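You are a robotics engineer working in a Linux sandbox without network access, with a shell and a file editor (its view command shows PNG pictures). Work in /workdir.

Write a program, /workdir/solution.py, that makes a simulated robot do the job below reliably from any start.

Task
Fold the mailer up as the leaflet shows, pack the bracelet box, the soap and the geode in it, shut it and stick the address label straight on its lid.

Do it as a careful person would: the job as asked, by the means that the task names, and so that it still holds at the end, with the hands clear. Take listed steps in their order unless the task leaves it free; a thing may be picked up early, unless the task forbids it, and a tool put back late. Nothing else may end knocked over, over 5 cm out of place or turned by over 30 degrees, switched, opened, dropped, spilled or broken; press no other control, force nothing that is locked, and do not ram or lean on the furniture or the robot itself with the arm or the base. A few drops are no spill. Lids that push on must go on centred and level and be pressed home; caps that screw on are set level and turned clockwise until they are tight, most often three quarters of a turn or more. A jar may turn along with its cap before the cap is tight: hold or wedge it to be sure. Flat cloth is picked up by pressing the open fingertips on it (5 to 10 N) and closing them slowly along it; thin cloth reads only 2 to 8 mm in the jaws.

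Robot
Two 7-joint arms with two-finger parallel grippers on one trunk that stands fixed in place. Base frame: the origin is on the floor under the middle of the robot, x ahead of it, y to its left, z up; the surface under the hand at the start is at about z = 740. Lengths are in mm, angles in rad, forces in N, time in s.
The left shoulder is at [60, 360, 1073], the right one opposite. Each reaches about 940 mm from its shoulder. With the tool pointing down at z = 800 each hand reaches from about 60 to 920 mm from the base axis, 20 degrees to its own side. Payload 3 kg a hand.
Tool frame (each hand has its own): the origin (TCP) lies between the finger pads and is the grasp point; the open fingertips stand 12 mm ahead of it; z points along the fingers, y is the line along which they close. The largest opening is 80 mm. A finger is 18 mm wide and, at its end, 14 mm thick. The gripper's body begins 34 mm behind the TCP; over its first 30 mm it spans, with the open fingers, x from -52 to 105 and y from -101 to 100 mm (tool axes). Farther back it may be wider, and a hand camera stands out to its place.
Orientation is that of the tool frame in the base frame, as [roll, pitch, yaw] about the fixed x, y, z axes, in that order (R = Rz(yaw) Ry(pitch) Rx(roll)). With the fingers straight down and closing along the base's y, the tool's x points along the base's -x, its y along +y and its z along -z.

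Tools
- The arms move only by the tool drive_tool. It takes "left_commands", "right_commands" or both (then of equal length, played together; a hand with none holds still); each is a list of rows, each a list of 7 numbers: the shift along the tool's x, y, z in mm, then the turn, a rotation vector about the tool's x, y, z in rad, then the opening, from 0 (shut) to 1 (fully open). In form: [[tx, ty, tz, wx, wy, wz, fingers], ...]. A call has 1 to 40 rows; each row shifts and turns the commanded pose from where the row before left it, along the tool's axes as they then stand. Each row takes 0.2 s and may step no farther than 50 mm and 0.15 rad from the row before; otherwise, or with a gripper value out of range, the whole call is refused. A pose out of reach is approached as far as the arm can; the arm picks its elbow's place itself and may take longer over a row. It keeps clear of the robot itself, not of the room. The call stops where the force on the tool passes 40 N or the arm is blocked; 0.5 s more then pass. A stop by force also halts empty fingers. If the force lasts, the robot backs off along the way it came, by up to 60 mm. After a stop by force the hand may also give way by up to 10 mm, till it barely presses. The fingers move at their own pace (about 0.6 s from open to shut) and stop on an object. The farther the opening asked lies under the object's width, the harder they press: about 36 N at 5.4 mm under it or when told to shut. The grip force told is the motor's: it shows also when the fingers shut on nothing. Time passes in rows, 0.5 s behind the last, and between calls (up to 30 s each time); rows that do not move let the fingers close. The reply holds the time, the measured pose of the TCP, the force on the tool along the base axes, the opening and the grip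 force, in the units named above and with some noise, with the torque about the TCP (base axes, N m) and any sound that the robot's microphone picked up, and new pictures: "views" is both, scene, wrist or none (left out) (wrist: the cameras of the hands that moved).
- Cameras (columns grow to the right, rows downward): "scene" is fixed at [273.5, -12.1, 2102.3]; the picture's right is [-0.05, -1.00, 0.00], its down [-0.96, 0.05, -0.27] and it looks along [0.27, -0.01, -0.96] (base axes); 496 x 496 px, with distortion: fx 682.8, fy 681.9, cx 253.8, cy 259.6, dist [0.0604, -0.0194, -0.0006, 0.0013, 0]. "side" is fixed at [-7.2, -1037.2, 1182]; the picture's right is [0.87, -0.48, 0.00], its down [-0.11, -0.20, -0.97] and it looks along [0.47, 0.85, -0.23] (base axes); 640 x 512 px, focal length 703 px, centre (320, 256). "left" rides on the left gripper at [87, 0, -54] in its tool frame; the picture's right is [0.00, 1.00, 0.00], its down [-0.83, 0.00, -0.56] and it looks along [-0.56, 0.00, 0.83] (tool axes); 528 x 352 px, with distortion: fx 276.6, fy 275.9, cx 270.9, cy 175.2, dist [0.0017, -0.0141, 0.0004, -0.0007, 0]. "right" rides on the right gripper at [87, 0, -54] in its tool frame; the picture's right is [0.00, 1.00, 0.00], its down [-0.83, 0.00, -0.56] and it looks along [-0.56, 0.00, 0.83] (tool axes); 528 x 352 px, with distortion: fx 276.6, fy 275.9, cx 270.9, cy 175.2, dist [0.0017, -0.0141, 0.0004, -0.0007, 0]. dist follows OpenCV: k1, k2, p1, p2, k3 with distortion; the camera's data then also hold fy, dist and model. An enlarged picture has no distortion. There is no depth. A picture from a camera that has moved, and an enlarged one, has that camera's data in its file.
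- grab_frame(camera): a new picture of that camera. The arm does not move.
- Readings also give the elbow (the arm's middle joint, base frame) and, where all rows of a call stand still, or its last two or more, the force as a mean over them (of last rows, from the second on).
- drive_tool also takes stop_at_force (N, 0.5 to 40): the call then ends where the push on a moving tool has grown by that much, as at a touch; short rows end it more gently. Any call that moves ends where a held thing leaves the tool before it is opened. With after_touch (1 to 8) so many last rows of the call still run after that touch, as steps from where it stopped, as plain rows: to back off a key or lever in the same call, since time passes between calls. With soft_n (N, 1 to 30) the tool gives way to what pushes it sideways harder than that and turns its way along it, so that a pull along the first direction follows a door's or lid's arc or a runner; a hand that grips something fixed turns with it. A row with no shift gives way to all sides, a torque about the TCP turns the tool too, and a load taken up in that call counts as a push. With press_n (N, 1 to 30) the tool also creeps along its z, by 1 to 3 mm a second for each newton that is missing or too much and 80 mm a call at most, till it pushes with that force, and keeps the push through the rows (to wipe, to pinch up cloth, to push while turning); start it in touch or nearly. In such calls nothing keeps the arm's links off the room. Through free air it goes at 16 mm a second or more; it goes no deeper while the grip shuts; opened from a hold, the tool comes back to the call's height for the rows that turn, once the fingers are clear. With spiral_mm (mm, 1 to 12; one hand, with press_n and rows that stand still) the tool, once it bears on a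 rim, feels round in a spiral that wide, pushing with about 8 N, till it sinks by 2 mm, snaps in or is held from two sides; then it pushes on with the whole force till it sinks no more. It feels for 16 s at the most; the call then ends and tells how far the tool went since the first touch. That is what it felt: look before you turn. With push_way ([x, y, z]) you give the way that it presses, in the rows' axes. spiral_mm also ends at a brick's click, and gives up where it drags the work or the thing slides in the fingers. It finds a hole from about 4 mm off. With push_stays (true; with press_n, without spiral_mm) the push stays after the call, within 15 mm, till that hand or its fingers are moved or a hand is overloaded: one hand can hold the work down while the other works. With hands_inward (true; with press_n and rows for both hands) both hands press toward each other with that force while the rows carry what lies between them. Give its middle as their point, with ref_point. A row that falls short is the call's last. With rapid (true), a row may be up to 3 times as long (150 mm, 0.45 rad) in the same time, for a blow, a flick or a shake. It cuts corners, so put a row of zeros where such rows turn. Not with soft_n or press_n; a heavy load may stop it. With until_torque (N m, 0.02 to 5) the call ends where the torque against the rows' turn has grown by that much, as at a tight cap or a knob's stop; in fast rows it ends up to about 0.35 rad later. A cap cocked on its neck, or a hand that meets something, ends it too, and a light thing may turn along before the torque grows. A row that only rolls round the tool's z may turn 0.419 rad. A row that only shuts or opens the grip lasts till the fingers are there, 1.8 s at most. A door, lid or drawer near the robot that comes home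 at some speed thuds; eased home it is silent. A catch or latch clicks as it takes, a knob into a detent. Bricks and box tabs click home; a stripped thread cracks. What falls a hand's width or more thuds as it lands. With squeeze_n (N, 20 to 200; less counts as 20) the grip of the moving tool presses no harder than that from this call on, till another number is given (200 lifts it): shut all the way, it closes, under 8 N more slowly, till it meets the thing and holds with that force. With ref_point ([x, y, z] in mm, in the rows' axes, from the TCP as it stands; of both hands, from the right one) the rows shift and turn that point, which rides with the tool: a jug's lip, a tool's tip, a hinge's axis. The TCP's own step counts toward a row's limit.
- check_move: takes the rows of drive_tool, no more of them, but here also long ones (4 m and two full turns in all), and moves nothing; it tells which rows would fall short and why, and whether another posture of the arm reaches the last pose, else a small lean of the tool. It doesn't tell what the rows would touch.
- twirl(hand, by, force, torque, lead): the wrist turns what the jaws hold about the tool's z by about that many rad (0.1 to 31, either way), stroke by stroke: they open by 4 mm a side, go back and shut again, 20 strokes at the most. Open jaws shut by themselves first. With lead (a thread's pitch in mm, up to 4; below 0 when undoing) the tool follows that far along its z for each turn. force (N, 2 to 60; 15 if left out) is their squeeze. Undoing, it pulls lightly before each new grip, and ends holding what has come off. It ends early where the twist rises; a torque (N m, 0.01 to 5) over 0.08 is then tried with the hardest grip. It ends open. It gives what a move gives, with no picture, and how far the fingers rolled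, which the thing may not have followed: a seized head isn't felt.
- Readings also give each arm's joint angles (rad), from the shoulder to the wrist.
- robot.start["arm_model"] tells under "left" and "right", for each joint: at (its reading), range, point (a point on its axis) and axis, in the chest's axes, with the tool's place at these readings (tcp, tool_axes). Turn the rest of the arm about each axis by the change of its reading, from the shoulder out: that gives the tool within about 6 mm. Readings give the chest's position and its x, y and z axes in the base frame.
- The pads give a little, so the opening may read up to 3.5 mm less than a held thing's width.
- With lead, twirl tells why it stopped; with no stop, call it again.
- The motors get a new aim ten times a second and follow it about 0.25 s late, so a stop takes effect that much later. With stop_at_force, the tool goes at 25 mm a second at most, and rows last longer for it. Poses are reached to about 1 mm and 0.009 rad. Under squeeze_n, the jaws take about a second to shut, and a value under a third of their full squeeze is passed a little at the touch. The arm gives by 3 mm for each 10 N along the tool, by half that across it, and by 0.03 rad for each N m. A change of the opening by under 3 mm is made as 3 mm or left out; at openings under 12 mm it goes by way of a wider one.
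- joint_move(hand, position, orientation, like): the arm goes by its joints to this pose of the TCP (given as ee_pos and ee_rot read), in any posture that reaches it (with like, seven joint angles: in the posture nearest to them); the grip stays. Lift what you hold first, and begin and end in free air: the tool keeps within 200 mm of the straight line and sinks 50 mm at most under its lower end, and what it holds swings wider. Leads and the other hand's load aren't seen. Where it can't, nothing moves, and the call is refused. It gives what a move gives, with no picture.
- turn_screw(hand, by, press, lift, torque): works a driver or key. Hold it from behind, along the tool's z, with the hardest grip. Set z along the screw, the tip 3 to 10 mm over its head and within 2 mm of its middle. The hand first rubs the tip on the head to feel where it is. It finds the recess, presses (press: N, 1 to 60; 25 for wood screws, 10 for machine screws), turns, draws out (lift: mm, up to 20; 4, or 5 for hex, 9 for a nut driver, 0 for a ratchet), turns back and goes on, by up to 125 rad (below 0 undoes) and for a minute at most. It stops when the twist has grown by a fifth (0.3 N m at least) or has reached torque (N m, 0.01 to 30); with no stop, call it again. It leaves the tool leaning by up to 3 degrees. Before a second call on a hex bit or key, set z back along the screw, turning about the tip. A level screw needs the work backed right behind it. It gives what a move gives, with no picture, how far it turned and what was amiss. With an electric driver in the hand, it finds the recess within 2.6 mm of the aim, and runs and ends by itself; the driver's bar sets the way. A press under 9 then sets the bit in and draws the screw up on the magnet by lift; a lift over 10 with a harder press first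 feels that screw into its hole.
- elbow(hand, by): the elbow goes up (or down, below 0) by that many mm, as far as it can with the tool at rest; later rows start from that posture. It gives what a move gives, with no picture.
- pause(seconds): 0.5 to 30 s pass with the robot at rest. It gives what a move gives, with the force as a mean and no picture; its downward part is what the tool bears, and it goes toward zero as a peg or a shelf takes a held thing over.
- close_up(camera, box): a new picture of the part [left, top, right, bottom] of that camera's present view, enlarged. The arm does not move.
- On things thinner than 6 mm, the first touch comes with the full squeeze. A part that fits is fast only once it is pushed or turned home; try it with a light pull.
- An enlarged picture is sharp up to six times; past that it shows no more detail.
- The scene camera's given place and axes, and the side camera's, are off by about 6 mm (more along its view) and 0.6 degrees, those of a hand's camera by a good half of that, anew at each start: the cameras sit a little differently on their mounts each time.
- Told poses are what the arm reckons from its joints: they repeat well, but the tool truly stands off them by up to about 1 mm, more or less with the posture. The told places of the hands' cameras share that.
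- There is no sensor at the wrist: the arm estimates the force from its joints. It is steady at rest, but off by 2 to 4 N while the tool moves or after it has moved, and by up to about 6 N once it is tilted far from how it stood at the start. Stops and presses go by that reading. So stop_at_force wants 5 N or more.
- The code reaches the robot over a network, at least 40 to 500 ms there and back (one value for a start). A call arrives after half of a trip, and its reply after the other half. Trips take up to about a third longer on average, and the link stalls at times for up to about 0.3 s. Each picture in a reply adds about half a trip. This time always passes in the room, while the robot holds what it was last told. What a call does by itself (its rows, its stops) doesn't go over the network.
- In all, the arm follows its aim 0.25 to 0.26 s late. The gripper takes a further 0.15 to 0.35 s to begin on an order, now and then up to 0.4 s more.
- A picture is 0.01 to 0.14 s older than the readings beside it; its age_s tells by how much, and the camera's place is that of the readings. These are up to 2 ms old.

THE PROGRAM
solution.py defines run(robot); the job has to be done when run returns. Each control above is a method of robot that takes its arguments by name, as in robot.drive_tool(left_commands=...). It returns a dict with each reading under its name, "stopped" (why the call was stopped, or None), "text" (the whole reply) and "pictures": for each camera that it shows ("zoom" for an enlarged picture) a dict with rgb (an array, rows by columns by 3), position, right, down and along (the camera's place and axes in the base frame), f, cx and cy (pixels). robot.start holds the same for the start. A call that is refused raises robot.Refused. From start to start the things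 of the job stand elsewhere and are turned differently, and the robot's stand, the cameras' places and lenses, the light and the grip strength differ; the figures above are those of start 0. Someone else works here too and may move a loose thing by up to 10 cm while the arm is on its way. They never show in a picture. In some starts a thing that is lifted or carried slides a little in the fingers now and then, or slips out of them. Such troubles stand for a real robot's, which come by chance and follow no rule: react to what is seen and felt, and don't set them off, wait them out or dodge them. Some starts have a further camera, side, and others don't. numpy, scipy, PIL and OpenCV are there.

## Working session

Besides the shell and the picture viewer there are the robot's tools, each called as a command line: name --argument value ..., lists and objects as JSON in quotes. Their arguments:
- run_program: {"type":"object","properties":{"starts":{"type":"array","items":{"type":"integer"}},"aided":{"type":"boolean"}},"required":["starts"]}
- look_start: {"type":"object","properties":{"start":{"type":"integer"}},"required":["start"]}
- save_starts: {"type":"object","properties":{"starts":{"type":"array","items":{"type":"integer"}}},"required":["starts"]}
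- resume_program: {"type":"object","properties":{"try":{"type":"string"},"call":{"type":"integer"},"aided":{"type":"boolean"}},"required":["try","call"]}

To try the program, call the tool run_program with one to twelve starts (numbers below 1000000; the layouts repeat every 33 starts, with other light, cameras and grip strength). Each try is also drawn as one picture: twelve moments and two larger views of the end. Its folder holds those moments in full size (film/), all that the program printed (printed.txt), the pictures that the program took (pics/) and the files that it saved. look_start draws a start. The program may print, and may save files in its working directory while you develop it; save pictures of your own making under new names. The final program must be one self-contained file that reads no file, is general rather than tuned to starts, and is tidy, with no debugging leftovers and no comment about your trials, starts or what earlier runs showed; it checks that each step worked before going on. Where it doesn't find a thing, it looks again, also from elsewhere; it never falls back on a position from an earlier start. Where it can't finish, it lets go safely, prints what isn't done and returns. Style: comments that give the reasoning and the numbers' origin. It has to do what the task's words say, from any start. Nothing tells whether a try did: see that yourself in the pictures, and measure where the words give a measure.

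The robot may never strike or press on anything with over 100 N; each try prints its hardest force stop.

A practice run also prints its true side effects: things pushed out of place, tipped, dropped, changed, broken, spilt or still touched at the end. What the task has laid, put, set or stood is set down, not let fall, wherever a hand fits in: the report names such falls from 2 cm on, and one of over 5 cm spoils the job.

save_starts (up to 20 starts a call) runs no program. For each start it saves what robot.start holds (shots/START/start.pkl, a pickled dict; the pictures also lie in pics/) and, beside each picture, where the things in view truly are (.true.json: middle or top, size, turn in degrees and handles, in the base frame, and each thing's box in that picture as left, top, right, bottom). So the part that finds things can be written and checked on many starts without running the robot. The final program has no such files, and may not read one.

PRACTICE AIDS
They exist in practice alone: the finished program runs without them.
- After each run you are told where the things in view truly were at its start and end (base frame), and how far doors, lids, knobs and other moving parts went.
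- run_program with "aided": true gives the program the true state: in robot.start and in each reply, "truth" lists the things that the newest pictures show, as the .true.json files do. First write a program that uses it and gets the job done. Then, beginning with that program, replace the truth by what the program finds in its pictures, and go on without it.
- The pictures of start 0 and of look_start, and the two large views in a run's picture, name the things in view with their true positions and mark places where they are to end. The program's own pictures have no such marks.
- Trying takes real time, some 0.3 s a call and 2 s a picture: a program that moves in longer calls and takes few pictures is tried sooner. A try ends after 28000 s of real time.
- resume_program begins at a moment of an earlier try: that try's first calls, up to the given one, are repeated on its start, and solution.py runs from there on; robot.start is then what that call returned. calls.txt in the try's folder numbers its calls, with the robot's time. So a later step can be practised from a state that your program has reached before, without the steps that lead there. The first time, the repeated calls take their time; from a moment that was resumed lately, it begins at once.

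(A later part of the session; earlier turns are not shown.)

```bash
cd /workdir && cat src/c_motion.py src/d_plan.py
```

```text
# ---------------------------------------------------------------- the room

class Room:
    """What is known to stand on the table, and how far a hand is from it."""
    CELL = 5.
    GRID = plane((650, 0), 760, CELL, TABLE)
    CLUTTER_HEIGHT = 250.               # taken for whatever hides the table and is not part of the job

    def __init__(self):
        self.mailer = None
        self.label = None
        self.goods = {}
        self.edge = None
        self.clutter = None

    def chart(self, views):
        """Finds the table's front edge and how far each place is from where no view shows bare table."""
        x, y = self.GRID[..., 0], self.GRID[..., 1]
        bare = np.zeros(x.shape, bool)
        for view in views:
            wood = (view.red > .04) & (view.red < .27) & (view.blue < -.13) & (view.blue > -.55) & (view.light > .25)
            bare |= view.sample((wood & view.clear) | view.teal, self.GRID) > .5
        share = ndimage.minimum_filter1d(bare[:, (y[0] > -200) & (y[0] < 450)].mean(1), 13, origin=-6)
        self.edge = float(x[np.argmax(share > .6), 0])
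        for centre, radius in [(good[:2, 3], 75) for good in self.goods.values()] + [(self.feeder()[0][:2, 3], 135)]:
            bare |= np.hypot(x - centre[0], y - centre[1]) < radius
        bare |= (x < self.edge + 25) | (y < self.label[1, 3]) & (x < self.label[0, 3] + 120)
        hidden = ndimage.binary_opening(~ndimage.binary_opening(bare, iterations=2), iterations=2)
        self.clutter = ndimage.distance_transform_edt(~hidden) * self.CELL

    def feeder(self):
        """The feeder's box, lengthened by the label that stands out of it."""
        overhang = LABEL[1] / 2
        return (self.label @ pose([(FEEDER[0] - overhang) / 2, 0, -FEEDER[2] / 2]),
                np.array([FEEDER[0] + overhang, FEEDER[1], FEEDER[2]]) / 2)

    def fixed_gaps(self, points):
        """Distances from the things that must stay where they are."""
        gaps = np.full(points.shape[:-1], 1e3)
        if self.label is not None:
            gaps = box_distance(*self.feeder(), points)
        if self.clutter is not None:
            cells = np.clip(np.rint((points[..., :2] - self.GRID[0, 0, :2]) / self.CELL).astype(int), 0, len(self.GRID) - 1)
            over = np.maximum(points[..., 2] - TABLE - self.CLUTTER_HEIGHT, 0)
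            gaps = np.minimum(gaps, np.hypot(self.clutter[cells[..., 0], cells[..., 1]], over))
        return gaps

    def goods_gaps(self, points, but=None):
        gaps = np.full(points.shape[:-1], 1e3)
        for name, frame in self.goods.items():
            if name != but:
                half = np.array(GOODS[name]) / 2
                gaps = np.minimum(gaps, box_distance(raised(frame, half[2]), half, points))
        return gaps

    def gaps(self, balls):
        """The least distance from anything, for each set of balls."""
        points = balls[..., :3]
        gaps = np.minimum.reduce([self.fixed_gaps(points), self.goods_gaps(points), points[..., 2] - TABLE])
        for frame, half in panel_boxes(self.mailer) if self.mailer else ():
            gaps = np.minimum(gaps, box_distance(frame, half, points))
        return (gaps - balls[..., 3]).min(-1)


def balls_at(P, opening, load=None):
    balls = hand_balls(opening) if load is None else np.vstack([hand_balls(opening), load])
    return np.c_[apply(P, balls[:, :3]), balls[:, 3]]


def gaps_between(a, b):
    apart = np.linalg.norm(a[..., :, None, :3] - b[..., None, :, :3], axis=-1)
    return (apart - a[..., :, None, 3] - b[..., None, :, 3]).min((-1, -2))


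# ---------------------------------------------------------------- the arms

def turn_between(A, B):
    return Rotation.from_matrix(A[:3, :3].T @ B[:3, :3]).as_rotvec()


def blend(hand, A, B):
    """Poses from A to B, 12 mm and 2.5 degrees apart at most, rolling the way that the wrist can."""
    def parts(P):
        top = -P[:3, 2]
        lean = np.degrees(np.arccos(np.clip(top[2], -1, 1))) * np.r_[unit(bearing(top) + 90), 0]
        camera = bearing(rotation(-lean) @ P[:3, 0])
        return np.r_[P[:3, 3], lean, wrap(camera, -40 if hand == 'left' else 40)]     # the last joint's range
    a, b = parts(A), parts(B)
    count = max(np.linalg.norm(b[:3] - a[:3]) / 12, (np.linalg.norm(b[3:6] - a[3:6]) + abs(b[6] - a[6])) / 2.5, 1)
    return [pose(p[:3], rotation(p[3:6]) @ down(p[6])) for p in np.linspace(a, b, int(np.ceil(count)) + 1)[1:]]


class Arms:
    """Drives the hands: along given paths for the work, round obstacles in between."""

    def __init__(self, robot, room):
        self.robot, self.room = robot, room
        self.readings = dict(robot.start)
        self.jaws = {hand: min(80., self.opening(hand)) for hand in HANDS}
        self.aim = {hand: self.pose(hand) for hand in HANDS}
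        self.load = dict.fromkeys(HANDS)            # balls round what a hand carries
        self.clicks = 0

    def pose(self, hand):
        return pose(self.readings[hand + '_ee_pos'], Rotation.from_euler('xyz', self.readings[hand + '_ee_rot']).as_matrix())

    def opening(self, hand):
        return float(self.readings[hand + '_opening'])

    def give(self, hand):
        """How far the hand is held off its aim: the arm yields by about 0.4 mm for each newton."""
        return self.pose(hand)[:3, 3] - self.aim[hand][:3, 3]

    def balls(self, hand):
        return balls_at(self.pose(hand), self.opening(hand), self.load[hand])

    def note(self, reply):
        self.readings.update(reply)
        self.clicks += sum(line.count('click') for line in reply['text'].splitlines() if line.startswith('heard'))
        return reply

    def pause(self, seconds):
        self.note(self.robot.pause(seconds=seconds))

    def play(self, tracks, **options):
        """Sends one (pose, opening) for each row. Returns whether a held thing left the fingers."""
        length = max(len(track) for track in tracks.values())
        for first in range(0, length, 40):
            commands = {}
            for hand, track in tracks.items():
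                rows = commands[hand + '_commands'] = []
                for index in range(first, min(first + 40, length)):
                    P, self.jaws[hand] = track[min(index, len(track) - 1)]
                    A, self.aim[hand] = self.aim[hand], P
                    rows.append([float(c) for c in (*A[:3, :3].T @ (P[:3, 3] - A[:3, 3]), *turn_between(A, P), self.jaws[hand] / 80)])
            stopped = self.note(self.robot.drive_tool(**commands, **options))['stopped']
            if stopped:
                self.aim.update({hand: self.pose(hand) for hand in tracks})
                if 'held thing' in stopped:
                    return True
                raise Trouble(stopped)
        return False

    def move(self, paths, step=10., jaws=None, **options):
        """Straight through the given poses, `step` mm a row, the hands keeping pace with each other."""
        paths = {hand: path if isinstance(path, list) else [path] for hand, path in paths.items()}
        jaws = {**self.jaws, **(jaws or {})}
        tracks = {hand: [] for hand in paths}
        at = dict(self.aim)
        for index in range(max(map(len, paths.values()))):
            to = {hand: path[min(index, len(path) - 1)] for hand, path in paths.items()}
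            count = int(np.ceil(max(max(np.linalg.norm(to[hand][:3, 3] - at[hand][:3, 3]) / step,
                                        np.linalg.norm(turn_between(at[hand], to[hand])) / .1, 1) for hand in paths)))
            for hand in paths:
                A, shift, turn = at[hand], to[hand][:3, 3] - at[hand][:3, 3], np.degrees(turn_between(at[hand], to[hand]))
                tracks[hand] += [(pose(A[:3, 3] + t * shift, A[:3, :3] @ rotation(t * turn)), jaws[hand])
                                 for t in np.arange(1, count + 1) / count]
            at = to
        if self.play(tracks, **options):
            # Card that slides out from between the fingers ends a call as a dropped thing does.
            if any(self.load[hand] is not None for hand in paths):
                raise Trouble('the thing slipped out of the fingers')
            self.move(at, step, jaws, **options)

    def grip(self, hand, opening, **options):
        self.move({hand: self.aim[hand]}, jaws={hand: opening}, **options)

    def land(self, places, depth):
        """Comes down on the places, slowly at the end since the arm stops late, and aims `depth` below them."""
        self.move({hand: raised(P, 5) for hand, P in places.items()}, 8)
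        self.move({hand: raised(P, -depth) for hand, P in places.items()}, 1.5)

    def feel(self, places):
        """Touches down on the places and returns by how much each lies higher than thought."""
        self.land(places, 2.5)
        for _ in range(2):
            short = {hand: raised(self.aim[hand], -1.5) for hand in places if self.give(hand)[2] < 1.2}
            if short:
                self.move(short, 1.5)
        return {hand: self.pose(hand)[2, 3] - P[2, 3] for hand, P in places.items()}

    def route(self, hand, goal, opening, other=None):
        """Rows to the goal: straight if that is clear, else up, across and down. None if no way is clear."""
        start, before = self.aim[hand], self.jaws[hand]
        outward = np.array([0, 1. if hand == 'left' else -1., 0])

        def gaps(track):
            balls = np.array([balls_at(P, jaws, self.load[hand]) for P, jaws in track])
            return np.minimum(self.room.gaps(balls), 1e3 if other is None else gaps_between(balls, other))
        ends = gaps([(start, before), (goal, opening)])
        best = None
        for aside, rise in [(0, None)] + [(aside, rise) for aside in (0, 130) for rise in (0, 40, 80, 130, 190, 260)]:
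            a, b = (P if rise is None else raised(P, max(start[2, 3], goal[2, 3]) + rise - P[2, 3]) for P in (start, goal))
            across = [a, moved(a, aside * outward), moved(b, aside * outward), b] if aside else [a, b]
            legs = [blend(hand, start, a), [P for A, B in zip(across, across[1:]) for P in blend(hand, A, B)], blend(hand, b, goal)]
            track = [(P, jaws) for leg, jaws in zip(legs, (before, opening, opening)) for P in leg]
            # 25 mm are kept where possible; near its ends the way may be as tight as they are.
            need = np.repeat([min(25, ends[0] - 3), 25, min(25, ends[1] - 3)], [len(leg) for leg in legs])
            index = np.arange(len(track))
            need = np.minimum.reduce([need, ends[0] - 3 + 3 * index, ends[1] - 3 + 3 * index[::-1]])
            found = gaps(track)
            slack = (found - need).min()
            if best is None or slack > best[0]:
                best = slack, track, found
            if slack >= 0:
                break
        _, track, found = best
        if found.min() < min(2, ends.min() - 3):
            return None
        # A stop takes 0.25 s to act: 12 mm a row keeps a blow small; three times that only far from everything.
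        near = ndimage.minimum_filter1d(found, 5) < 55
        return [row for index, row in enumerate(track) if near[index] or index % 3 == 2 or index >= len(track) - 2]

    def travel(self, goals, jaws=None):
        """Takes the hands through free air to their goals, and there to a fraction of a millimetre."""
        jaws = {**self.jaws, **(jaws or {})}
        if len(goals) == 2:
            tracks = {hand: self.route(hand, goals[hand], jaws[hand]) for hand in HANDS}
            if all(tracks.values()):
                length = max(map(len, tracks.values()))
                apart = gaps_between(*(np.array([balls_at(*tracks[hand][min(index, len(tracks[hand]) - 1)], self.load[hand])
                                                 for index in range(length)]) for hand in HANDS))
                if apart.min() > min(45, apart[0] - 3, apart[-1] - 3):
                    return self.arrive(tracks)
        blocked = {hand: gaps_between(balls_at(goal, jaws[hand]), self.balls(opposite(hand))) for hand, goal in goals.items()}
        for hand in sorted(goals, key=blocked.get, reverse=True):
            track = self.route(hand, goals[hand], jaws[hand], self.balls(opposite(hand)))
            if track is None:
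                raise Trouble(f'no clear way for the {hand} hand')
            self.arrive({hand: track})

    def arrive(self, tracks):
        """Plays the tracks, then counts on from where the hands truly are, so that the arm's standing error drops out."""
        if self.play(tracks):
            raise Trouble('the thing slipped out of the fingers')
        for attempt in range(3):
            self.aim.update({hand: self.pose(hand) for hand in tracks})
            off = {hand: max(np.linalg.norm(self.aim[hand][:3, 3] - track[-1][0][:3, 3]),
                             200 * np.linalg.norm(turn_between(self.aim[hand], track[-1][0]))) for hand, track in tracks.items()}
            if max(off.values()) < 5:
                return
            if max(off.values()) > 60 or attempt == 2:
                raise Trouble(f'the {max(off, key=off.get)} hand did not reach its place')
            self.move({hand: track[-1][0] for hand, track in tracks.items()}, 8)

    def withdraw(self):
        """Lets go of any card and draws both hands back along their fingers."""
        self.pause(.5)
        for hand in HANDS:
            self.aim[hand] = self.pose(hand)
            if self.room.gaps(self.balls(hand)) < 30:
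                if self.load[hand] is None and 1 < self.opening(hand) < 20:
                    self.grip(hand, 30.)
                self.move({hand: raised(self.aim[hand] @ pose([0, 0, -45]), 10)}, 5)
                self.aim[hand] = self.pose(hand)


def opposite(hand):
    return HANDS[hand == 'left']


def camera_pose(hand, target, side, elevation, distance):
    """The tool pose whose camera looks at the target from the bearing `side`, or as nearly so as the arm allows."""
    eye = np.asarray(target) + distance * np.r_[cos(elevation) * unit(side), sin(elevation)]
    eye[0] = max(eye[0], 300)                       # in front of the chest
    arm = eye[:2] - SHOULDER[hand]
    eye[:2] -= arm * max(0, 1 - 650 / np.linalg.norm(arm))
    side, elevation = bearing(eye - target), bearing([np.linalg.norm((eye - target)[:2]), eye[2] - target[2]])
    R = down(side, side, 56 - elevation)            # the camera looks 34 degrees off the fingers' line
    return pose(eye - R @ [87, 0, -54], R)


# ---------------------------------------------------------------- hand poses in the mailer's frame

LID_CREASE = np.array([54., 59.])       # (v, z) of the lid's crease once the back wall stands
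LID_TOP = 60.5
LID_LENGTH, TUCK_LENGTH, WALL_LENGTH = 104., 51.3, 57.5
LABEL_PLACE = np.array([12., 2.])       # the leaflet shows the label a little right of the lid's middle


def holding(v, toward, lean):
    """Open fingertips on the flat card at v, the hand leant out of the way toward +v or -v."""
    return tip([0, v, CARD], down(90 * toward, 90 * toward, lean), x=8)


def underneath(v, z, toward, lean):
    """The upper edge of open fingertips at (v, z), reaching in under a panel from +v or -v."""
    return tip([0, v, z], down(90 * toward, 90 * toward, lean), x=-8)


def at_edge(crease, way, length, angle, push, opening):
    """A finger's flat side against the cut edge of a panel that stands at `angle`, aimed `push` into it."""
    radius = length - push
    point = [25, crease + way * (radius * cos(angle) + .9 * sin(angle)), CARD / 2 + radius * sin(angle) - .9 * cos(angle)]
    return finger_edge(point, down(180), [0, -way], opening)


def under_front(angle, lean, overlap, length=WALL_LENGTH):
    """Fingers under the front wall, `overlap` past its edge."""
    edge = np.array([-54 - length * cos(angle) - 1.5 * sin(angle), 1.5 + length * sin(angle) - 1.5 * cos(angle)])
    slope = max(angle, 90 - lean)
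    return underneath(*(edge + overlap * np.array([cos(slope), -sin(slope)])), -1, lean)


def under_back(angle, radius, most=50):
    """Fingers at an angle and radius about the back wall's crease, leant as far as the camera clears the table."""
    height = radius * sin(angle)
    return underneath(54 + radius * cos(angle), height, 1, min(most, ramp(height, 11, 24, 45, 43, 58, 50)))


def at_ear(s, t, angle, gap=0.):
    """Closed fingers behind an ear (s: side, t: 1 back, -1 front). Behind a back ear they dodge the lid's wing."""
    if t > 0:
        camera, lean_to, lean, z, offset = (np.interp(angle, (0, 45, 90, 135), values) for values in (
            (-45, -60, -75, -90), (-25, -30, -50, -70), (40, 38, 25, 25), (34, 34, 30, 22), (21, 16, 16, 15)))
    else:
        camera, lean_to, lean, z, offset = -90, 0, 12, ramp(angle, 0, 33, 135, 30), ramp(angle, 0, 15, 45, 17, 135, 15)
    if s < 0:
        camera, lean_to = 180 - camera, 180 - lean_to
    point = np.array([90, 54 + .14 * z]) + 38 * unit(-angle) + (offset + gap) * unit(90 - angle)
    return tip([s * point[0], t * point[1], z], down(camera, lean_to, lean))


def beside_flap(s, u, z, lean=0., opening=80., v=0.):
    """The inward finger's outer edge at (u, z) on side s, the hand leant outward."""
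    return finger_edge([s * u, v, z], down(-90, 90 - 90 * s, lean), [-s, 0], opening)


def past_flap_tip(outer, top, inner, overlap, lean):
    """(u, z) of a finger that lies against a side flap with these folds, `overlap` past its tip."""
    total = outer + top + inner
    return (np.array([93, 1.5]) + 58 * unit(outer) + 7 * unit(outer + top) + 55.2 * unit(total)
            + 1.5 * unit(total - 90) - overlap * unit(max(total, 90 - lean)))


def at_wing(s, angle, gap=0.):
    """Closed fingers, coming from the side, with their corner 37 mm out on a wing of the upright lid."""
    radius = ramp(angle, 0, 36, 30, 30, 60, 26, 90, 27, 120, 36, 150, 41)
    offset = ramp(angle, 0, 15.5, 30, 14, 60, 9, 90, 3, 120, 9, 150, 14) + gap
    point = np.array([81.3, 56]) + radius * unit(-angle) + offset * unit(90 - angle)
    return tip([s * point[0], point[1], 122], down(90 - 90 * s, 90 - 90 * s, 70))


def astride_nose(rise, tuck, opening=None, lean=None):
    """One fingertip on the lid, which stands `rise` over shut, and one on the tuck flap. Also gives the opening."""
    def way(angle):
        return unit(180 - angle)
    on_lid = LID_CREASE + 75 * way(rise) + 1.5 * way(rise + 90)
    on_tuck = LID_CREASE + LID_LENGTH * way(rise) + 22 * way(rise - tuck) + 1.5 * way(rise - tuck + 90)
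    opening = np.linalg.norm(on_lid - on_tuck) if opening is None else opening
    lean = bearing(on_lid - on_tuck) if lean is None else lean
    return tip([0, *(on_lid - opening / 2 * unit(lean))], down(0, -90, lean)), opening


def laying_label(height, back=0.):
    """The right hand with the label's corner `height` over the lid and its far end at its place."""
    u = LABEL_PLACE[0] - LABEL[0] / 2 + np.sqrt(76 ** 2 - height ** 2) + back       # 76 mm stand out of the fingers
    return tip([u, LABEL_PLACE[1] - 19, LID_TOP + height], down(-90, 0, 59))


# ---------------------------------------------------------------- where to work

def stance(poses, outline):
    return np.vstack([balls_at(P, opening) for P, opening in poses] + [np.c_[outline, np.zeros(len(outline))]])


# The farthest that hands and card stand out while the front and back walls are folded (lid to the left) ...
WALL_STANCE = stance([(at_edge(-54, -1, WALL_LENGTH, 0, -8, 0), 0), (under_front(17, 26, 8, 72), 80),
                      (under_front(70, 35, 10, 75), 80), (at_edge(215.5, 1, TUCK_LENGTH, 0, -8, 80), 80),
                      (underneath(285, 12, 1, 24), 80)], BLANK_POINTS)
# ... and from then on (lid away from the robot), with the circle that the side flaps sweep in the turn between.
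BOX_STANCE = stance([(P, opening) for s in SIDE for P, opening in (
    (moved(at_ear(s, 1, 0, 16), [25 * s, 0, 0]), 0), (at_ear(s, 1, 45), 0), (beside_flap(s, 224, 0), 80),
    (beside_flap(s, 218, 45, 15, v=-14), 80), (moved(at_wing(s, 0, 15), [40 * s, 0, 0]), 0))] + [(laying_label(18, 40), 13)],
    [[*(222 * unit(a)), 0] for a in (*range(-10, 110, 6), *range(170, 290, 6))])


def stance_gap(room, balls, frame):
    return (room.fixed_gaps(apply(frame, balls[:, :3])) - balls[:, 3]).min()


def work_place(room, balls, yaw, liked_y, ys):
    """The place on the table, within both arms' reach, that leaves the stance the most room."""
    nearest = max(470., room.edge + 75)
    liked_x = np.clip(room.edge + 130, 520, 570)

    def worth(place):
        gap = stance_gap(room, balls, flat(*place, yaw))
        return min(gap, 20) + .25 * min(gap, 45) - .05 * abs(place[0] - liked_x) - .04 * abs(place[1] - liked_y)
    x, y = max(((x, y) for x in np.arange(nearest, max(nearest, 610) + 1, 10) for y in ys), key=worth)
    return {'x': x, 'y': float(y), 'yaw': float(yaw)}


def squeezes(sector):
    """Pairs of points on opposite edges (right hand's, left hand's) for a blank turned near `sector`."""
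    if sector % 180:
        pairs = [((u, v), (-u, v)) for u, v in ((139.2, 78), (213.2, 0), (130.4, 175), (139.2, -78))]
    else:
        pairs = [((u, -111.5), (u, 266.8)) for u in (28, -28)]
    return [pair if sector in (-90, 0) else pair[::-1] for pair in pairs]


def squeezing(pair, sector, push):
    """Both hands' closed fingers on the table with their flat sides against a pair of edges."""
    across = np.subtract(pair[1], pair[0]) / np.linalg.norm(np.subtract(pair[1], pair[0]))
    return {hand: tip([*(point + s * across * (14 - push)), 0], down(180 - sector))
            for hand, point, s in (('right', pair[0], -1), ('left', pair[1], 1))}


def between(a, b, count):
    """Frames of a blank that slides and turns about its centre of area from state a to state b."""
    centre = np.array([0, 60., 0])
    start, end = (apply(frame_of(state), centre) for state in (a, b))
    turn = wrap(b['yaw'] - a['yaw'])
    return [flat(*(start + t * (end - start))[:2], a['yaw'] + t * turn) @ pose(-centre) for t in np.linspace(0, 1, count)]


def slide_cost(room, frames, sector, pair, mind_goods):
    hands = squeezing(pair, sector, -8)
    balls = stance([(P, 0) for P in hands.values()], BLANK_POINTS[::2])
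    points = np.array([apply(frame, balls[:, :3]) for frame in frames])
    gaps = np.minimum(room.fixed_gaps(points), room.goods_gaps(points)) if mind_goods else room.fixed_gaps(points)
    margins = [(gaps - balls[:, 3]).min(1), np.array([apply(frame, [0, 60, 0])[0] for frame in frames]) - room.edge - 35]
    for hand, P in hands.items():
        fingers = np.array([(frame @ P)[:2, 3] for frame in frames])
        # Fingers stay on the table, in front of the trunk and within the 814 mm that an upright hand reaches.
        margins += [fingers[:, 0] - room.edge + 5, fingers[:, 0] - 310, 800 - np.linalg.norm(fingers - SHOULDER[hand], axis=1)]
    margins = np.array(margins)
    return (np.maximum(30 - margins, 0) ** 2 + 30 * np.maximum(6 - margins, 0) ** 2).sum(0).mean()


def plan_slides(room, start, goal, mind_goods=True):
    """Slides (sector, pair of edges, end state) that take the flat blank to the goal, a quarter turn at most each."""
    yaw = wrap(start['yaw'])
    sign = int(np.sign(yaw))
    sectors = [sign * turn for turn in range(90 * int(np.ceil(max(abs(yaw) - 58, 0) / 90)), -1, -90)]

    def leg(a, b, sector, count):
        frames = between(a, b, count)
        cost, pair = min((slide_cost(room, frames, sector, pair, mind_goods) + 10 * rank, pair)
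                         for rank, pair in enumerate(squeezes(sector)))
        return cost + .002 * ((a['x'] - b['x']) ** 2 + (a['y'] - b['y']) ** 2), pair

    ways = [(0., start, [])]
    for sector in sectors:
        stops = [goal]
        if sector:
            stops = [{'x': x, 'y': y, 'yaw': sector - sign * turn} for turn in (35, 45, 55)
                     for x in room.edge + np.arange(60, 320, 30) for y in np.arange(-160., 240, 30)]
            stops = sorted(stops, key=lambda stop: leg(stop, stop, sector, 1)[0] + leg(stop, stop, sector - sign * 90, 1)[0] + .001 * sum(
                (stop[k] - end[k]) ** 2 for k in 'xy' for end in (start, goal)))[:14]
        reached = []
        for stop in stops:
            options = [(cost, slides, leg(at, stop, sector, 9)) for cost, at, slides in ways]
            cost, slides, (more, pair) = min(options, key=lambda option: option[0] + option[2][0])
            reached.append((cost + more, stop, slides + [(sector, pair, stop)]))
        ways = reached
    return ways[0][2]


def ground_in_use(room, slides, walls_at, box_at):
    """Distance of each place of the room's grid from where card or a low part of a hand will pass."""
    used = np.zeros(room.GRID.shape[:2], np.uint8)

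    def mark(frame, balls):
        cells = (apply(frame, balls[:, :3])[:, 1::-1] - room.GRID[0, 0, 1::-1]) / room.CELL
        cv2.fillConvexPoly(used, cv2.convexHull(np.int32(cells[balls[:, 3] == 0])), 1)
        for cell, ball in zip(cells, balls):
            if ball[2] - ball[3] < 32:
                cv2.circle(used, tuple(int(c) for c in cell), int(ball[3] / room.CELL + 1), 1, -1)
    at = room.mailer
    mark(frame_of(at), stance([], BLANK_POINTS))
    for sector, pair, stop in slides:
        for frame in between(at, stop, 9):
            mark(frame, stance([(P, 0) for P in squeezing(pair, sector, -10).values()], BLANK_POINTS))
        at = stop
    mark(frame_of(walls_at), WALL_STANCE)
    mark(frame_of(box_at), BOX_STANCE)
    return ndimage.distance_transform_edt(used == 0) * room.CELL


def parking_place(room, name, in_use):
    """Bare table out of the work's way, well within the left arm's reach and clear of the other goods."""
    points = room.GRID
    reach = np.linalg.norm(points[..., :2] - SHOULDER['left'], axis=-1)
    radius = np.hypot(*GOODS[name][:2]) / 2
    margin = np.minimum.reduce([
        in_use - radius, room.fixed_gaps(points) - 100, room.goods_gaps(points, name) - radius - 15,
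        points[..., 0] - room.edge - radius + 10, 780 - reach, points[..., 0] - 330])
    worth = np.minimum(margin, 30) - .01 * np.linalg.norm(points[..., :2] - room.goods[name][:2, 3], axis=-1)
    return points[np.unravel_index(np.argmax(worth), worth.shape)][:2]
```

```bash
cd /workdir && sed -n 1,400p src/e_steps.py
```

```text
# ---------------------------------------------------------------- the job

OUTWARD = {'left': 1, 'right': -1}      # each hand's own side along the robot's y
PACKING = (('bracelet box', -35., CARD), ('geode', 38., CARD), ('soap', -35., CARD + GOODS['bracelet box'][2]))
GOODS_GRIP = 20.                        # N, the least there is: the bracelet box is a light carton


class Job:
    """The steps of the leaflet.

    A crease springs back to about 0.6 of the angle it was held at for five seconds, so whatever is to stand
    square is folded to 140 degrees or more. The box weighs little and follows any finger that slides on it,
    so one hand holds it while the other folds, or the two push against each other."""

    def __init__(self, robot):
        self.robot = robot
        self.room = Room()
        self.arms = Arms(robot, self.room)
        self.cameras = {name: Camera(name) for name in ('scene', *HANDS)}
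        self.overview = self.walls_at = self.box_at = self.before = None
        self.loose = set()              # the creases whose angles are followed in the pictures
        self.done = set()

    # ------------------------------------------------------------ looking

    def frame(self):
        return frame_of(self.room.mailer)

    def angle(self, name):
        return self.room.mailer.get(name, 0.)

    def expect(self, changes):
        """Notes what a move should have done. The next look weighs that against the state before it."""
        self.before = self.before or self.room.mailer
        self.room.mailer = {**self.room.mailer, **changes}
        self.loose |= set(changes) & set(PANELS)

    def view(self, camera, around=None):
        """A new picture; for the scene camera, of the 700 mm around a place if one is given."""
        if around is None:
            picture = self.robot.grab_frame(camera=camera)['pictures'][camera]
        else:
            pixel, depth = self.overview.project(around)
            size = np.array(self.overview.shape[::-1]) - 1
            half = min(350 * self.overview.focal[0] / depth, size.min() / 2)
            pixel = np.clip(pixel, half, size - half)
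            picture = self.robot.close_up(camera=camera, box=[int(c) for c in (*pixel - half, *pixel + half)])['pictures']['zoom']
        return View(picture, self.cameras[camera], np.vstack([self.arms.balls(hand) for hand in HANDS]))

    def stand_by(self, hands=HANDS, turn=105., elevation=46.):
        """Takes the hands to where their cameras see the whole mailer, each from its own side."""
        target = middle_of(self.room.mailer) * [1, 1, 0] + [0, 0, TABLE + 45]
        self.arms.travel({hand: camera_pose(hand, target, OUTWARD[hand] * turn, elevation, 420) for hand in hands},
                         {hand: 80. for hand in hands if self.arms.load[hand] is None})

    def look(self, hands=HANDS, held=False):
        """Measures the mailer anew. Where the other hand holds it, only its folds can have changed."""
        spread = {**dict.fromkeys(sorted(self.loose), 12.), **({} if held else {'x': 12., 'y': 12., 'yaw': 5.})}
        for turn, elevation in ((105, 46), (135, 55), (85, 58)):
            self.stand_by(hands, turn, elevation)
            views = [self.view('scene', middle_of(self.room.mailer))] + [self.view(hand) for hand in hands]
            guesses = [self.room.mailer] + [self.before] * bool(self.before)
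            if not self.loose:
                guesses += filter(None, [find_blank(views)])
            state = follow(views, guesses, spread)
            if state:
                self.room.mailer, self.before = state, None
                return views
        raise Trouble('the mailer is not seen as it should be')

    def scan(self):
        """Pictures of the whole table, each set from elsewhere than the last."""
        for x, y, turn in ((430, 330, 180), (420, 180, 200), (520, 470, 150), (600, 260, 180)):
            self.arms.travel({hand: tip([x, OUTWARD[hand] * y, TABLE + 320], down(OUTWARD[hand] * turn)) for hand in HANDS},
                             dict.fromkeys(HANDS, 80.))
            yield [self.view(camera) for camera in self.cameras]

    def note_good(self, name, views):
        place = spot_good(views, name)
        if place is not None:
            seen = [frame for frame in (measure_good(view, name, place) for view in views[::-1]) if frame is not None]
            self.room.goods[name] = seen[0] if seen else flat(*place, 0)
        return place is not None

    def survey(self, attempt):
        """Finds everything, and corrects the cameras' places on the flat blank, seen from several sides."""
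        room, cameras = self.room, list(self.cameras.values())
        spread = {'x': 20., 'y': 20., 'yaw': 5.}
        for views in self.scan():
            self.overview = views[0]
            blank = find_blank(views)
            if blank:
                break
        else:
            raise Trouble('the mailer is not found')
        room.mailer = fit_edges(views, blank, spread, cameras)[0]
        for hands, turn, elevation in ((['left'], 185, 66), (['left'], 130, 55), (['right'], 185, 66), (['right'], 130, 55), (HANDS, 82, 46)):
            self.stand_by(hands, turn, elevation)
            views += [self.view(hand) for hand in hands]
        views.append(self.view('scene'))
        room.mailer = fit_edges(views, room.mailer, spread, cameras)[0]
        if min(agreement([view], room.mailer) for view in views[3:]) < .85:
            raise Trouble('the mailer moved while it was being measured')
        scans = self.scan()
        while True:
            labels = [label for label in map(find_label, views) if label is not None]
            if all([self.note_good(name, views) for name in GOODS]) and labels:
                break
            more = next(scans, None)
            if more is None:
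                raise Trouble('not all of the goods and the label are found')
            views += more
        room.label = labels[0]
        room.chart(views)
        self.walls_at = work_place(room, WALL_STANCE, 0, -70, range(-130, 150, 10))
        self.box_at = work_place(room, BOX_STANCE, -90, 30, range(-30, 180, 10))
        return True

    # ------------------------------------------------------------ the goods

    def grasp_of(self, name, good):
        """The pose and opening with the most room around the fingers, across the good's short side."""
        inside = self.in_box(good)
        arm = good[:2, 3] - SHOULDER['left']
        lean = ramp(np.linalg.norm(arm), 770, 0, 815, 8, 900, 28)       # leaning back gains reach
        options = []
        for camera in bearing(good[:, 0]) + np.array([90, 270]):
            for spare in (22, 12):
                P = tip([*good[:2, 3], TABLE + (17.5 if inside else 9)], down(camera, bearing(-arm), lean))
                balls = balls_at(P, GOODS[name][0] + spare)
                gap = (np.minimum(self.room.goods_gaps(balls[:, :3], name), self.room.fixed_gaps(balls[:, :3])) - balls[:, 3]).min()
                options.append((min(gap, 6) + spare / 10 - max(abs(wrap(camera - 180)) - 80, 0), P, GOODS[name][0] + spare))
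        return max(options, key=lambda option: option[0])[1:]

    def in_box(self, good):
        u, v = (np.linalg.inv(self.frame()) @ good)[:2, 3]
        return self.angle('front') > 45 and abs(u) < 85 and abs(v) < 53

    def seek_good(self, name):
        for views in self.scan():
            if self.note_good(name, views):
                return
        raise Trouble(f'the {name} is not found')

    def take(self, name):
        """Picks a good up with the left hand, looking at it again from just above, as it may have been moved."""
        room, arms = self.room, self.arms
        if name not in room.goods:
            self.seek_good(name)
        for height in (100, 100, 130, 100, 160):
            thought = room.goods[name]
            grasp, opening = self.grasp_of(name, thought)
            arms.travel({'left': raised(grasp, height)}, {'left': 80.})
            good = measure_good(self.view('left'), name, thought[:2, 3])
            if good is None:
                self.seek_good(name)
                continue
            room.goods[name] = good
            if np.linalg.norm(good[:2, 3] - thought[:2, 3]) < 15 and abs(wrap(bearing(good[:, 0]) - bearing(thought[:, 0]), -90, 180)) < 25:
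                break
        else:
            raise Trouble(f'the {name} is not seen well enough to be taken')
        grasp, opening = self.grasp_of(name, good)
        del room.goods[name]
        arms.travel({'left': raised(grasp, 70 if self.in_box(good) else 35)}, {'left': opening})
        arms.move({'left': grasp}, 6)
        arms.grip('left', 0., squeeze_n=GOODS_GRIP)
        if abs(arms.opening('left') - GOODS[name][0]) > 8:
            arms.grip('left', opening)
            raise Trouble(f'the {name} is not in the jaws')
        arms.load['left'] = np.array([[x, 0, 5, 28] for x in (-1, 1)]) * [GOODS[name][1] / 2 - 22, 1, 1, 1]
        arms.move({'left': raised(grasp, 75 if self.in_box(good) else 50)})
        return np.linalg.inv(grasp) @ good

    def put(self, name, place, over):
        """Sets the held good down from `over` above the place and opens the jaws just enough."""
        arms = self.arms
        arms.travel({'left': raised(place, over)})
        if arms.opening('left') < GOODS[name][0] - 8:
            raise Trouble(f'the {name} slipped out of the fingers')
        arms.move({'left': raised(place, 8)})
        arms.move({'left': place}, 3)
        arms.load['left'] = None
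        arms.grip('left', arms.opening('left') + 9)
        arms.move({'left': raised(place, over)})

    def park(self, name, in_use):
        self.room.goods.get(name) is not None or self.seek_good(name)
        spot = parking_place(self.room, name, in_use)
        held = self.take(name)
        # Set down with the short side across the table, the way in which it is easiest to take again.
        place = min((flat(*spot, yaw) for yaw in (90, -90)), key=lambda frame: (frame @ np.linalg.inv(held))[0, 0])
        self.put(name, raised(place @ np.linalg.inv(held), 1), 50)
        self.room.goods[name] = place

    def clear_ground(self, attempt):
        """Moves the goods that lie on the blank, in the way of the folding or at the end of the arm's reach."""
        room = self.room
        in_use = ground_in_use(room, plan_slides(room, room.mailer, self.walls_at, False), self.walls_at, self.box_at)
        for name in sorted(GOODS, key=lambda name: -room.goods[name][1, 3] if name in room.goods else -1e4):
            if name in room.goods:
                place = room.goods[name][:2, 3]
                cell = tuple(np.rint((place - room.GRID[0, 0, :2]) / room.CELL).astype(int))
                if in_use[cell] > np.hypot(*GOODS[name][:2]) / 2 + 12 and np.linalg.norm(place - SHOULDER['left']) < 765:
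                    continue
            self.park(name, in_use)
        self.look()
        return True

    def pack(self, name, u, floor):
        room, arms = self.room, self.arms
        self.stand_by(['right'])
        self.take(name)
        # Lower than 17.5 mm the hand's body would come down on the walls.
        place = self.frame() @ tip([u, 2, max(17.5, floor + 9.5)], down(-90))
        self.put(name, place, 85)
        arms.travel({'left': raised(place, 170)}, {'left': 80.})
        good = measure_good(self.view('left'), name, place[:2, 3], TABLE + floor)
        if good is None:
            raise Trouble(f'the {name} is not seen in the box')
        if np.linalg.norm(good[:2, 3] - place[:2, 3]) > 14:
            room.goods[name] = good
            return False
        return True

    # ------------------------------------------------------------ the flat blank

    def slide_blank(self, attempt):
        """Slides the blank between the two hands until its lid lies to the left.

        Only so can the arms reach under the front wall and the lid, each from its own side."""
        room, arms = self.room, self.arms
        for _ in range(5):
            off = [room.mailer[key] - self.walls_at[key] for key in ('x', 'y', 'yaw')]
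            if np.hypot(*off[:2]) < 10 and abs(wrap(off[2])) < 4:
                return True
            sector, pair, stop = plan_slides(room, room.mailer, self.walls_at)[0]
            M = self.frame()
            apart = {hand: M @ P for hand, P in squeezing(pair, sector, -9).items()}
            arms.travel({hand: raised(P, 28) for hand, P in apart.items()}, dict.fromkeys(HANDS, 0.))
            higher = arms.feel({hand: P for hand, P in apart.items() if P[0, 3] > room.edge + 5})
            if max(higher.values(), default=0) > 2.2:
                raise Trouble('a finger came down on the card')

            def squeeze(frames, push, z=.7):
                return {hand: [raised(frame @ P, z + higher.get(hand, .5)) for frame in frames]
                        for hand, P in squeezing(pair, sector, push).items()}
            arms.move(squeeze([M], -9))
            arms.move(squeeze([M], 2.5), 3)                 # about 4 N from each side
            frames = between(room.mailer, stop, int(abs(wrap(stop['yaw'] - room.mailer['yaw'])) / 3) + 2)
            self.expect(stop)
            arms.move(squeeze(frames, 2.5), 12)
            arms.move(squeeze(frames[-1:], -7), 4)
            arms.move(squeeze(frames[-1:], -7, 28))
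            self.look()
        return False

    # ------------------------------------------------------------ front and back wall

    def hold(self, hand, place, depth, opening=80.):
        """Presses the mailer on the table with about 2.3 N for each mm of depth."""
        self.arms.travel({hand: raised(place, 28)}, {hand: opening})
        self.arms.land({hand: place}, depth)

    def let_go(self, hand):
        self.arms.move({hand: raised(self.arms.aim[hand], 12)}, 4)
        self.arms.move({hand: raised(self.arms.aim[hand], 26)})

    def lift_edge(self, hand, crease, way, length, opening, attempt):
        """No finger gets under flat card. So one presses on the cut edge and carries it up by friction,
        along the panel's own arc, to 46 degrees. The panel then stays some 20 degrees up."""
        arms, M = self.arms, self.frame()

        def at(angle, push):
            return M @ at_edge(crease, way, length, angle, push, opening)
        arms.travel({hand: raised(at(0, -7), 28)}, {hand: opening})
        M = raised(M, arms.feel({hand: raised(at(0, -7), -.6)})[hand] - .2)
        arms.move({hand: at(0, -7)})
        outward = way * M[:3, 1]
        for push in (3, 4.5, 6):
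            arms.move({hand: at(0, push)}, 1.5)
            if arms.give(hand) @ outward > 1.5:
                break
        M = moved(M, outward * (arms.give(hand) @ outward - push))      # the edge is where the finger stopped
        push = 2.6 + .8 * attempt
        arms.move({hand: [at(angle, push) for angle in (0, 3, 7, 12, 18, 24, 30, 36, 41, 46 + 2 * attempt)]})
        arms.pause(2)
        arms.move({hand: [at(38, push), at(30, push), at(28, -10), raised(at(28, -14), 20)]})

    def fold_front(self, attempt):
        arms, M = self.arms, self.frame()
        self.hold('left', M @ holding(30, 1, 20), 11)
        if self.angle('front') < 14:
            self.lift_edge('right', -54, -1, WALL_LENGTH, 0., attempt)
            self.expect({'front': 20.})
            self.look(['right'], held=True)
        if self.angle('front') >= 14:
            first = max(17., self.angle('front') - 10)
            arms.travel({'right': raised(M @ under_front(first, 26, 8, 74), 15)}, {'right': 80.})
            arms.move({'right': M @ under_front(first, 26, 8, 72)}, 5)
            self.expect({'front': 82.})
            arms.move({'right': [M @ under_front(angle, ramp(angle, 20, 26, 60, 35), ramp(angle, 20, 8, 140, 12))
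                                 for angle in np.linspace(first + 3, 141, 17)]})
            arms.pause(5)
            arms.move({'right': [M @ under_front(angle, 35, 10) for angle in (130, 115, 100, 85, 70)] + [M @ under_front(62, 35, 0, 80)]})
        self.let_go('left')
        self.look()
        return self.angle('front') > 72

    def curl_tuck(self, attempt):
        """Raises the far end of the lid so that fingers get under it on their way to the back wall."""
        self.hold('right', self.frame() @ holding(145, -1, 22), 11)
        self.lift_edge('left', 215.5, 1, TUCK_LENGTH, 80., attempt)
        self.expect({'tuck': 23.})
        self.let_go('right')
        self.look()
        return self.angle('tuck') > 16

    def fold_back(self, attempt):
        """Lifts the lid until the back wall's crease has taken a set, then pushes on the back wall itself.

        A finger that slides across a crease catches in it, so it lets go and starts again in between."""
        arms, M = self.arms, self.frame()

        def push(*points):
            arms.move({'left': [M @ under_back(*point) for point in points]}, 12)
        self.hold('right', M @ holding(-28, -1, 18), 12)
        if self.angle('back') < 28:
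            arms.travel({'left': M @ underneath(287, 32, 1, 24)}, {'left': 80.})
            arms.move({'left': [M @ underneath(v, z, 1, 24) for v, z in ((276, 20), (273, 10), (260, 10))]}, 6)
            self.expect({'back': 35., 'lid': 0., 'tuck': 22.})
            push((5, 205), (8, 202), (12, 198), (18, 195), (24, 192), (30, 189), (38, 186), (46, 184), (54, 183),
                 *((angle, 182) for angle in (62, 70, 78, 86, 94, 80, 65, 50, 38, 30)))
        else:
            arms.travel({'left': M @ under_back(24, 250)}, {'left': 80.})
        self.expect({'back': 74., 'lid': -22., 'tuck': 22.})
        push(*((angle, 125) for angle in (28, 36, 44, 52, 60, 68, 76, 82)), (84, 100, 45), (84, 72, 45), (92, 62, 45),
             (100, 54, 45), (108, 52, 45), (116, 51, 45), (124, 50, 45), (131, 49, 42), (137, 48, 40), (142, 47, 38))
        arms.pause(5)
        push(*((angle, 50, 42) for angle in (130, 115, 100, 85, 70)), (50, 70, 42), (30, 125), (22, 230))
        self.let_go('right')
        self.look()
        return self.angle('back') > 62 and self.angle('front') > 70

    def turn_box(self, attempt):
        """Takes the front wall as a handle and turns the lid away from the robot."""
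        room, arms = self.room, self.arms
        handle = tip([25, -54 - 36 * cos(self.angle('front')), 36], down(180))
        arms.travel({'right': raised(self.frame() @ handle, 50)}, {'right': 36.})
        arms.move({'right': self.frame() @ handle}, 8)
        arms.grip('right', 0., squeeze_n=30)
        if arms.opening('right') < 1:
            raise Trouble('the front wall is not in the jaws')
        start, goal = room.mailer, self.box_at
        self.expect(goal)
        turns = np.linspace(start['yaw'], start['yaw'] + wrap(goal['yaw'] - start['yaw']), 30)
        arms.move({'right': [flat(goal['x'], goal['y'], yaw) @ handle for yaw in turns]}, 12)
        arms.grip('right', 32.)
        arms.move({'right': raised(arms.aim['right'], 50)})
        self.look()
        return self.in_place()

    def in_place(self):
        off = [self.room.mailer[key] - self.box_at[key] for key in ('x', 'y', 'yaw')]
        return np.hypot(*off[:2]) < 18 and abs(wrap(off[2])) < 8

    # ------------------------------------------------------------ ears and side walls

    def fold_ears(self, s):
        arms, M, hand = self.arms, self.frame(), HAND_ON[s]
        ears = {t: SIDE[s] + name for t, name in ((1, 'back ear'), (-1, 'front ear'))}
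        self.hold(opposite(hand), M @ tip([-s * 178, 0, CARD], down(90 + 90 * s)), 10, 70.)
        for t, name in ears.items():
            if self.angle(name) > 68:
                continue
            first = max(0., self.angle(name) - 15)
            start = M @ at_ear(s, t, first, 16 if t > 0 else 8)
            arms.travel({hand: moved(start, s * 25 * M[:3, 0]) if t > 0 else raised(start, 40)}, {hand: 0.})
            arms.move({hand: start})
            self.expect({name: 82. if t > 0 else 90.})
            arms.move({hand: [M @ at_ear(s, t, angle) for angle in np.linspace(first, 140, 11)]})
            arms.pause(5)
            arms.move({hand: [M @ at_ear(s, t, angle) for angle in (125, 110, 95, 80, 65)]})
            arms.move({hand: moved(arms.aim[hand], s * 40 * M[:3, 0] + [0, 0, 60])})
        self.let_go(opposite(hand))
        self.look()
        return all(self.angle(name) > 68 for name in ears.values())

    def raise_flaps(self, attempt):
        """Lifts both side flaps by their tips at once, so that the two pushes cancel.

        The first lift only curls the tips up; the second takes them with the fingers' flat sides."""
        arms, M = self.arms, self.frame()
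        shift = dict.fromkeys(HANDS, np.zeros(3))

        def both(points, step=10.):
            arms.move({HAND_ON[s]: [moved(M @ beside_flap(s, *point), shift[HAND_ON[s]]) for point in points] for s in SIDE}, step)

        def by_edge(angle, push):
            return 93 + (120.2 - push) * cos(angle) + .9 * sin(angle), 1.5 + (120.2 - push) * sin(angle) - .9 * cos(angle)
```

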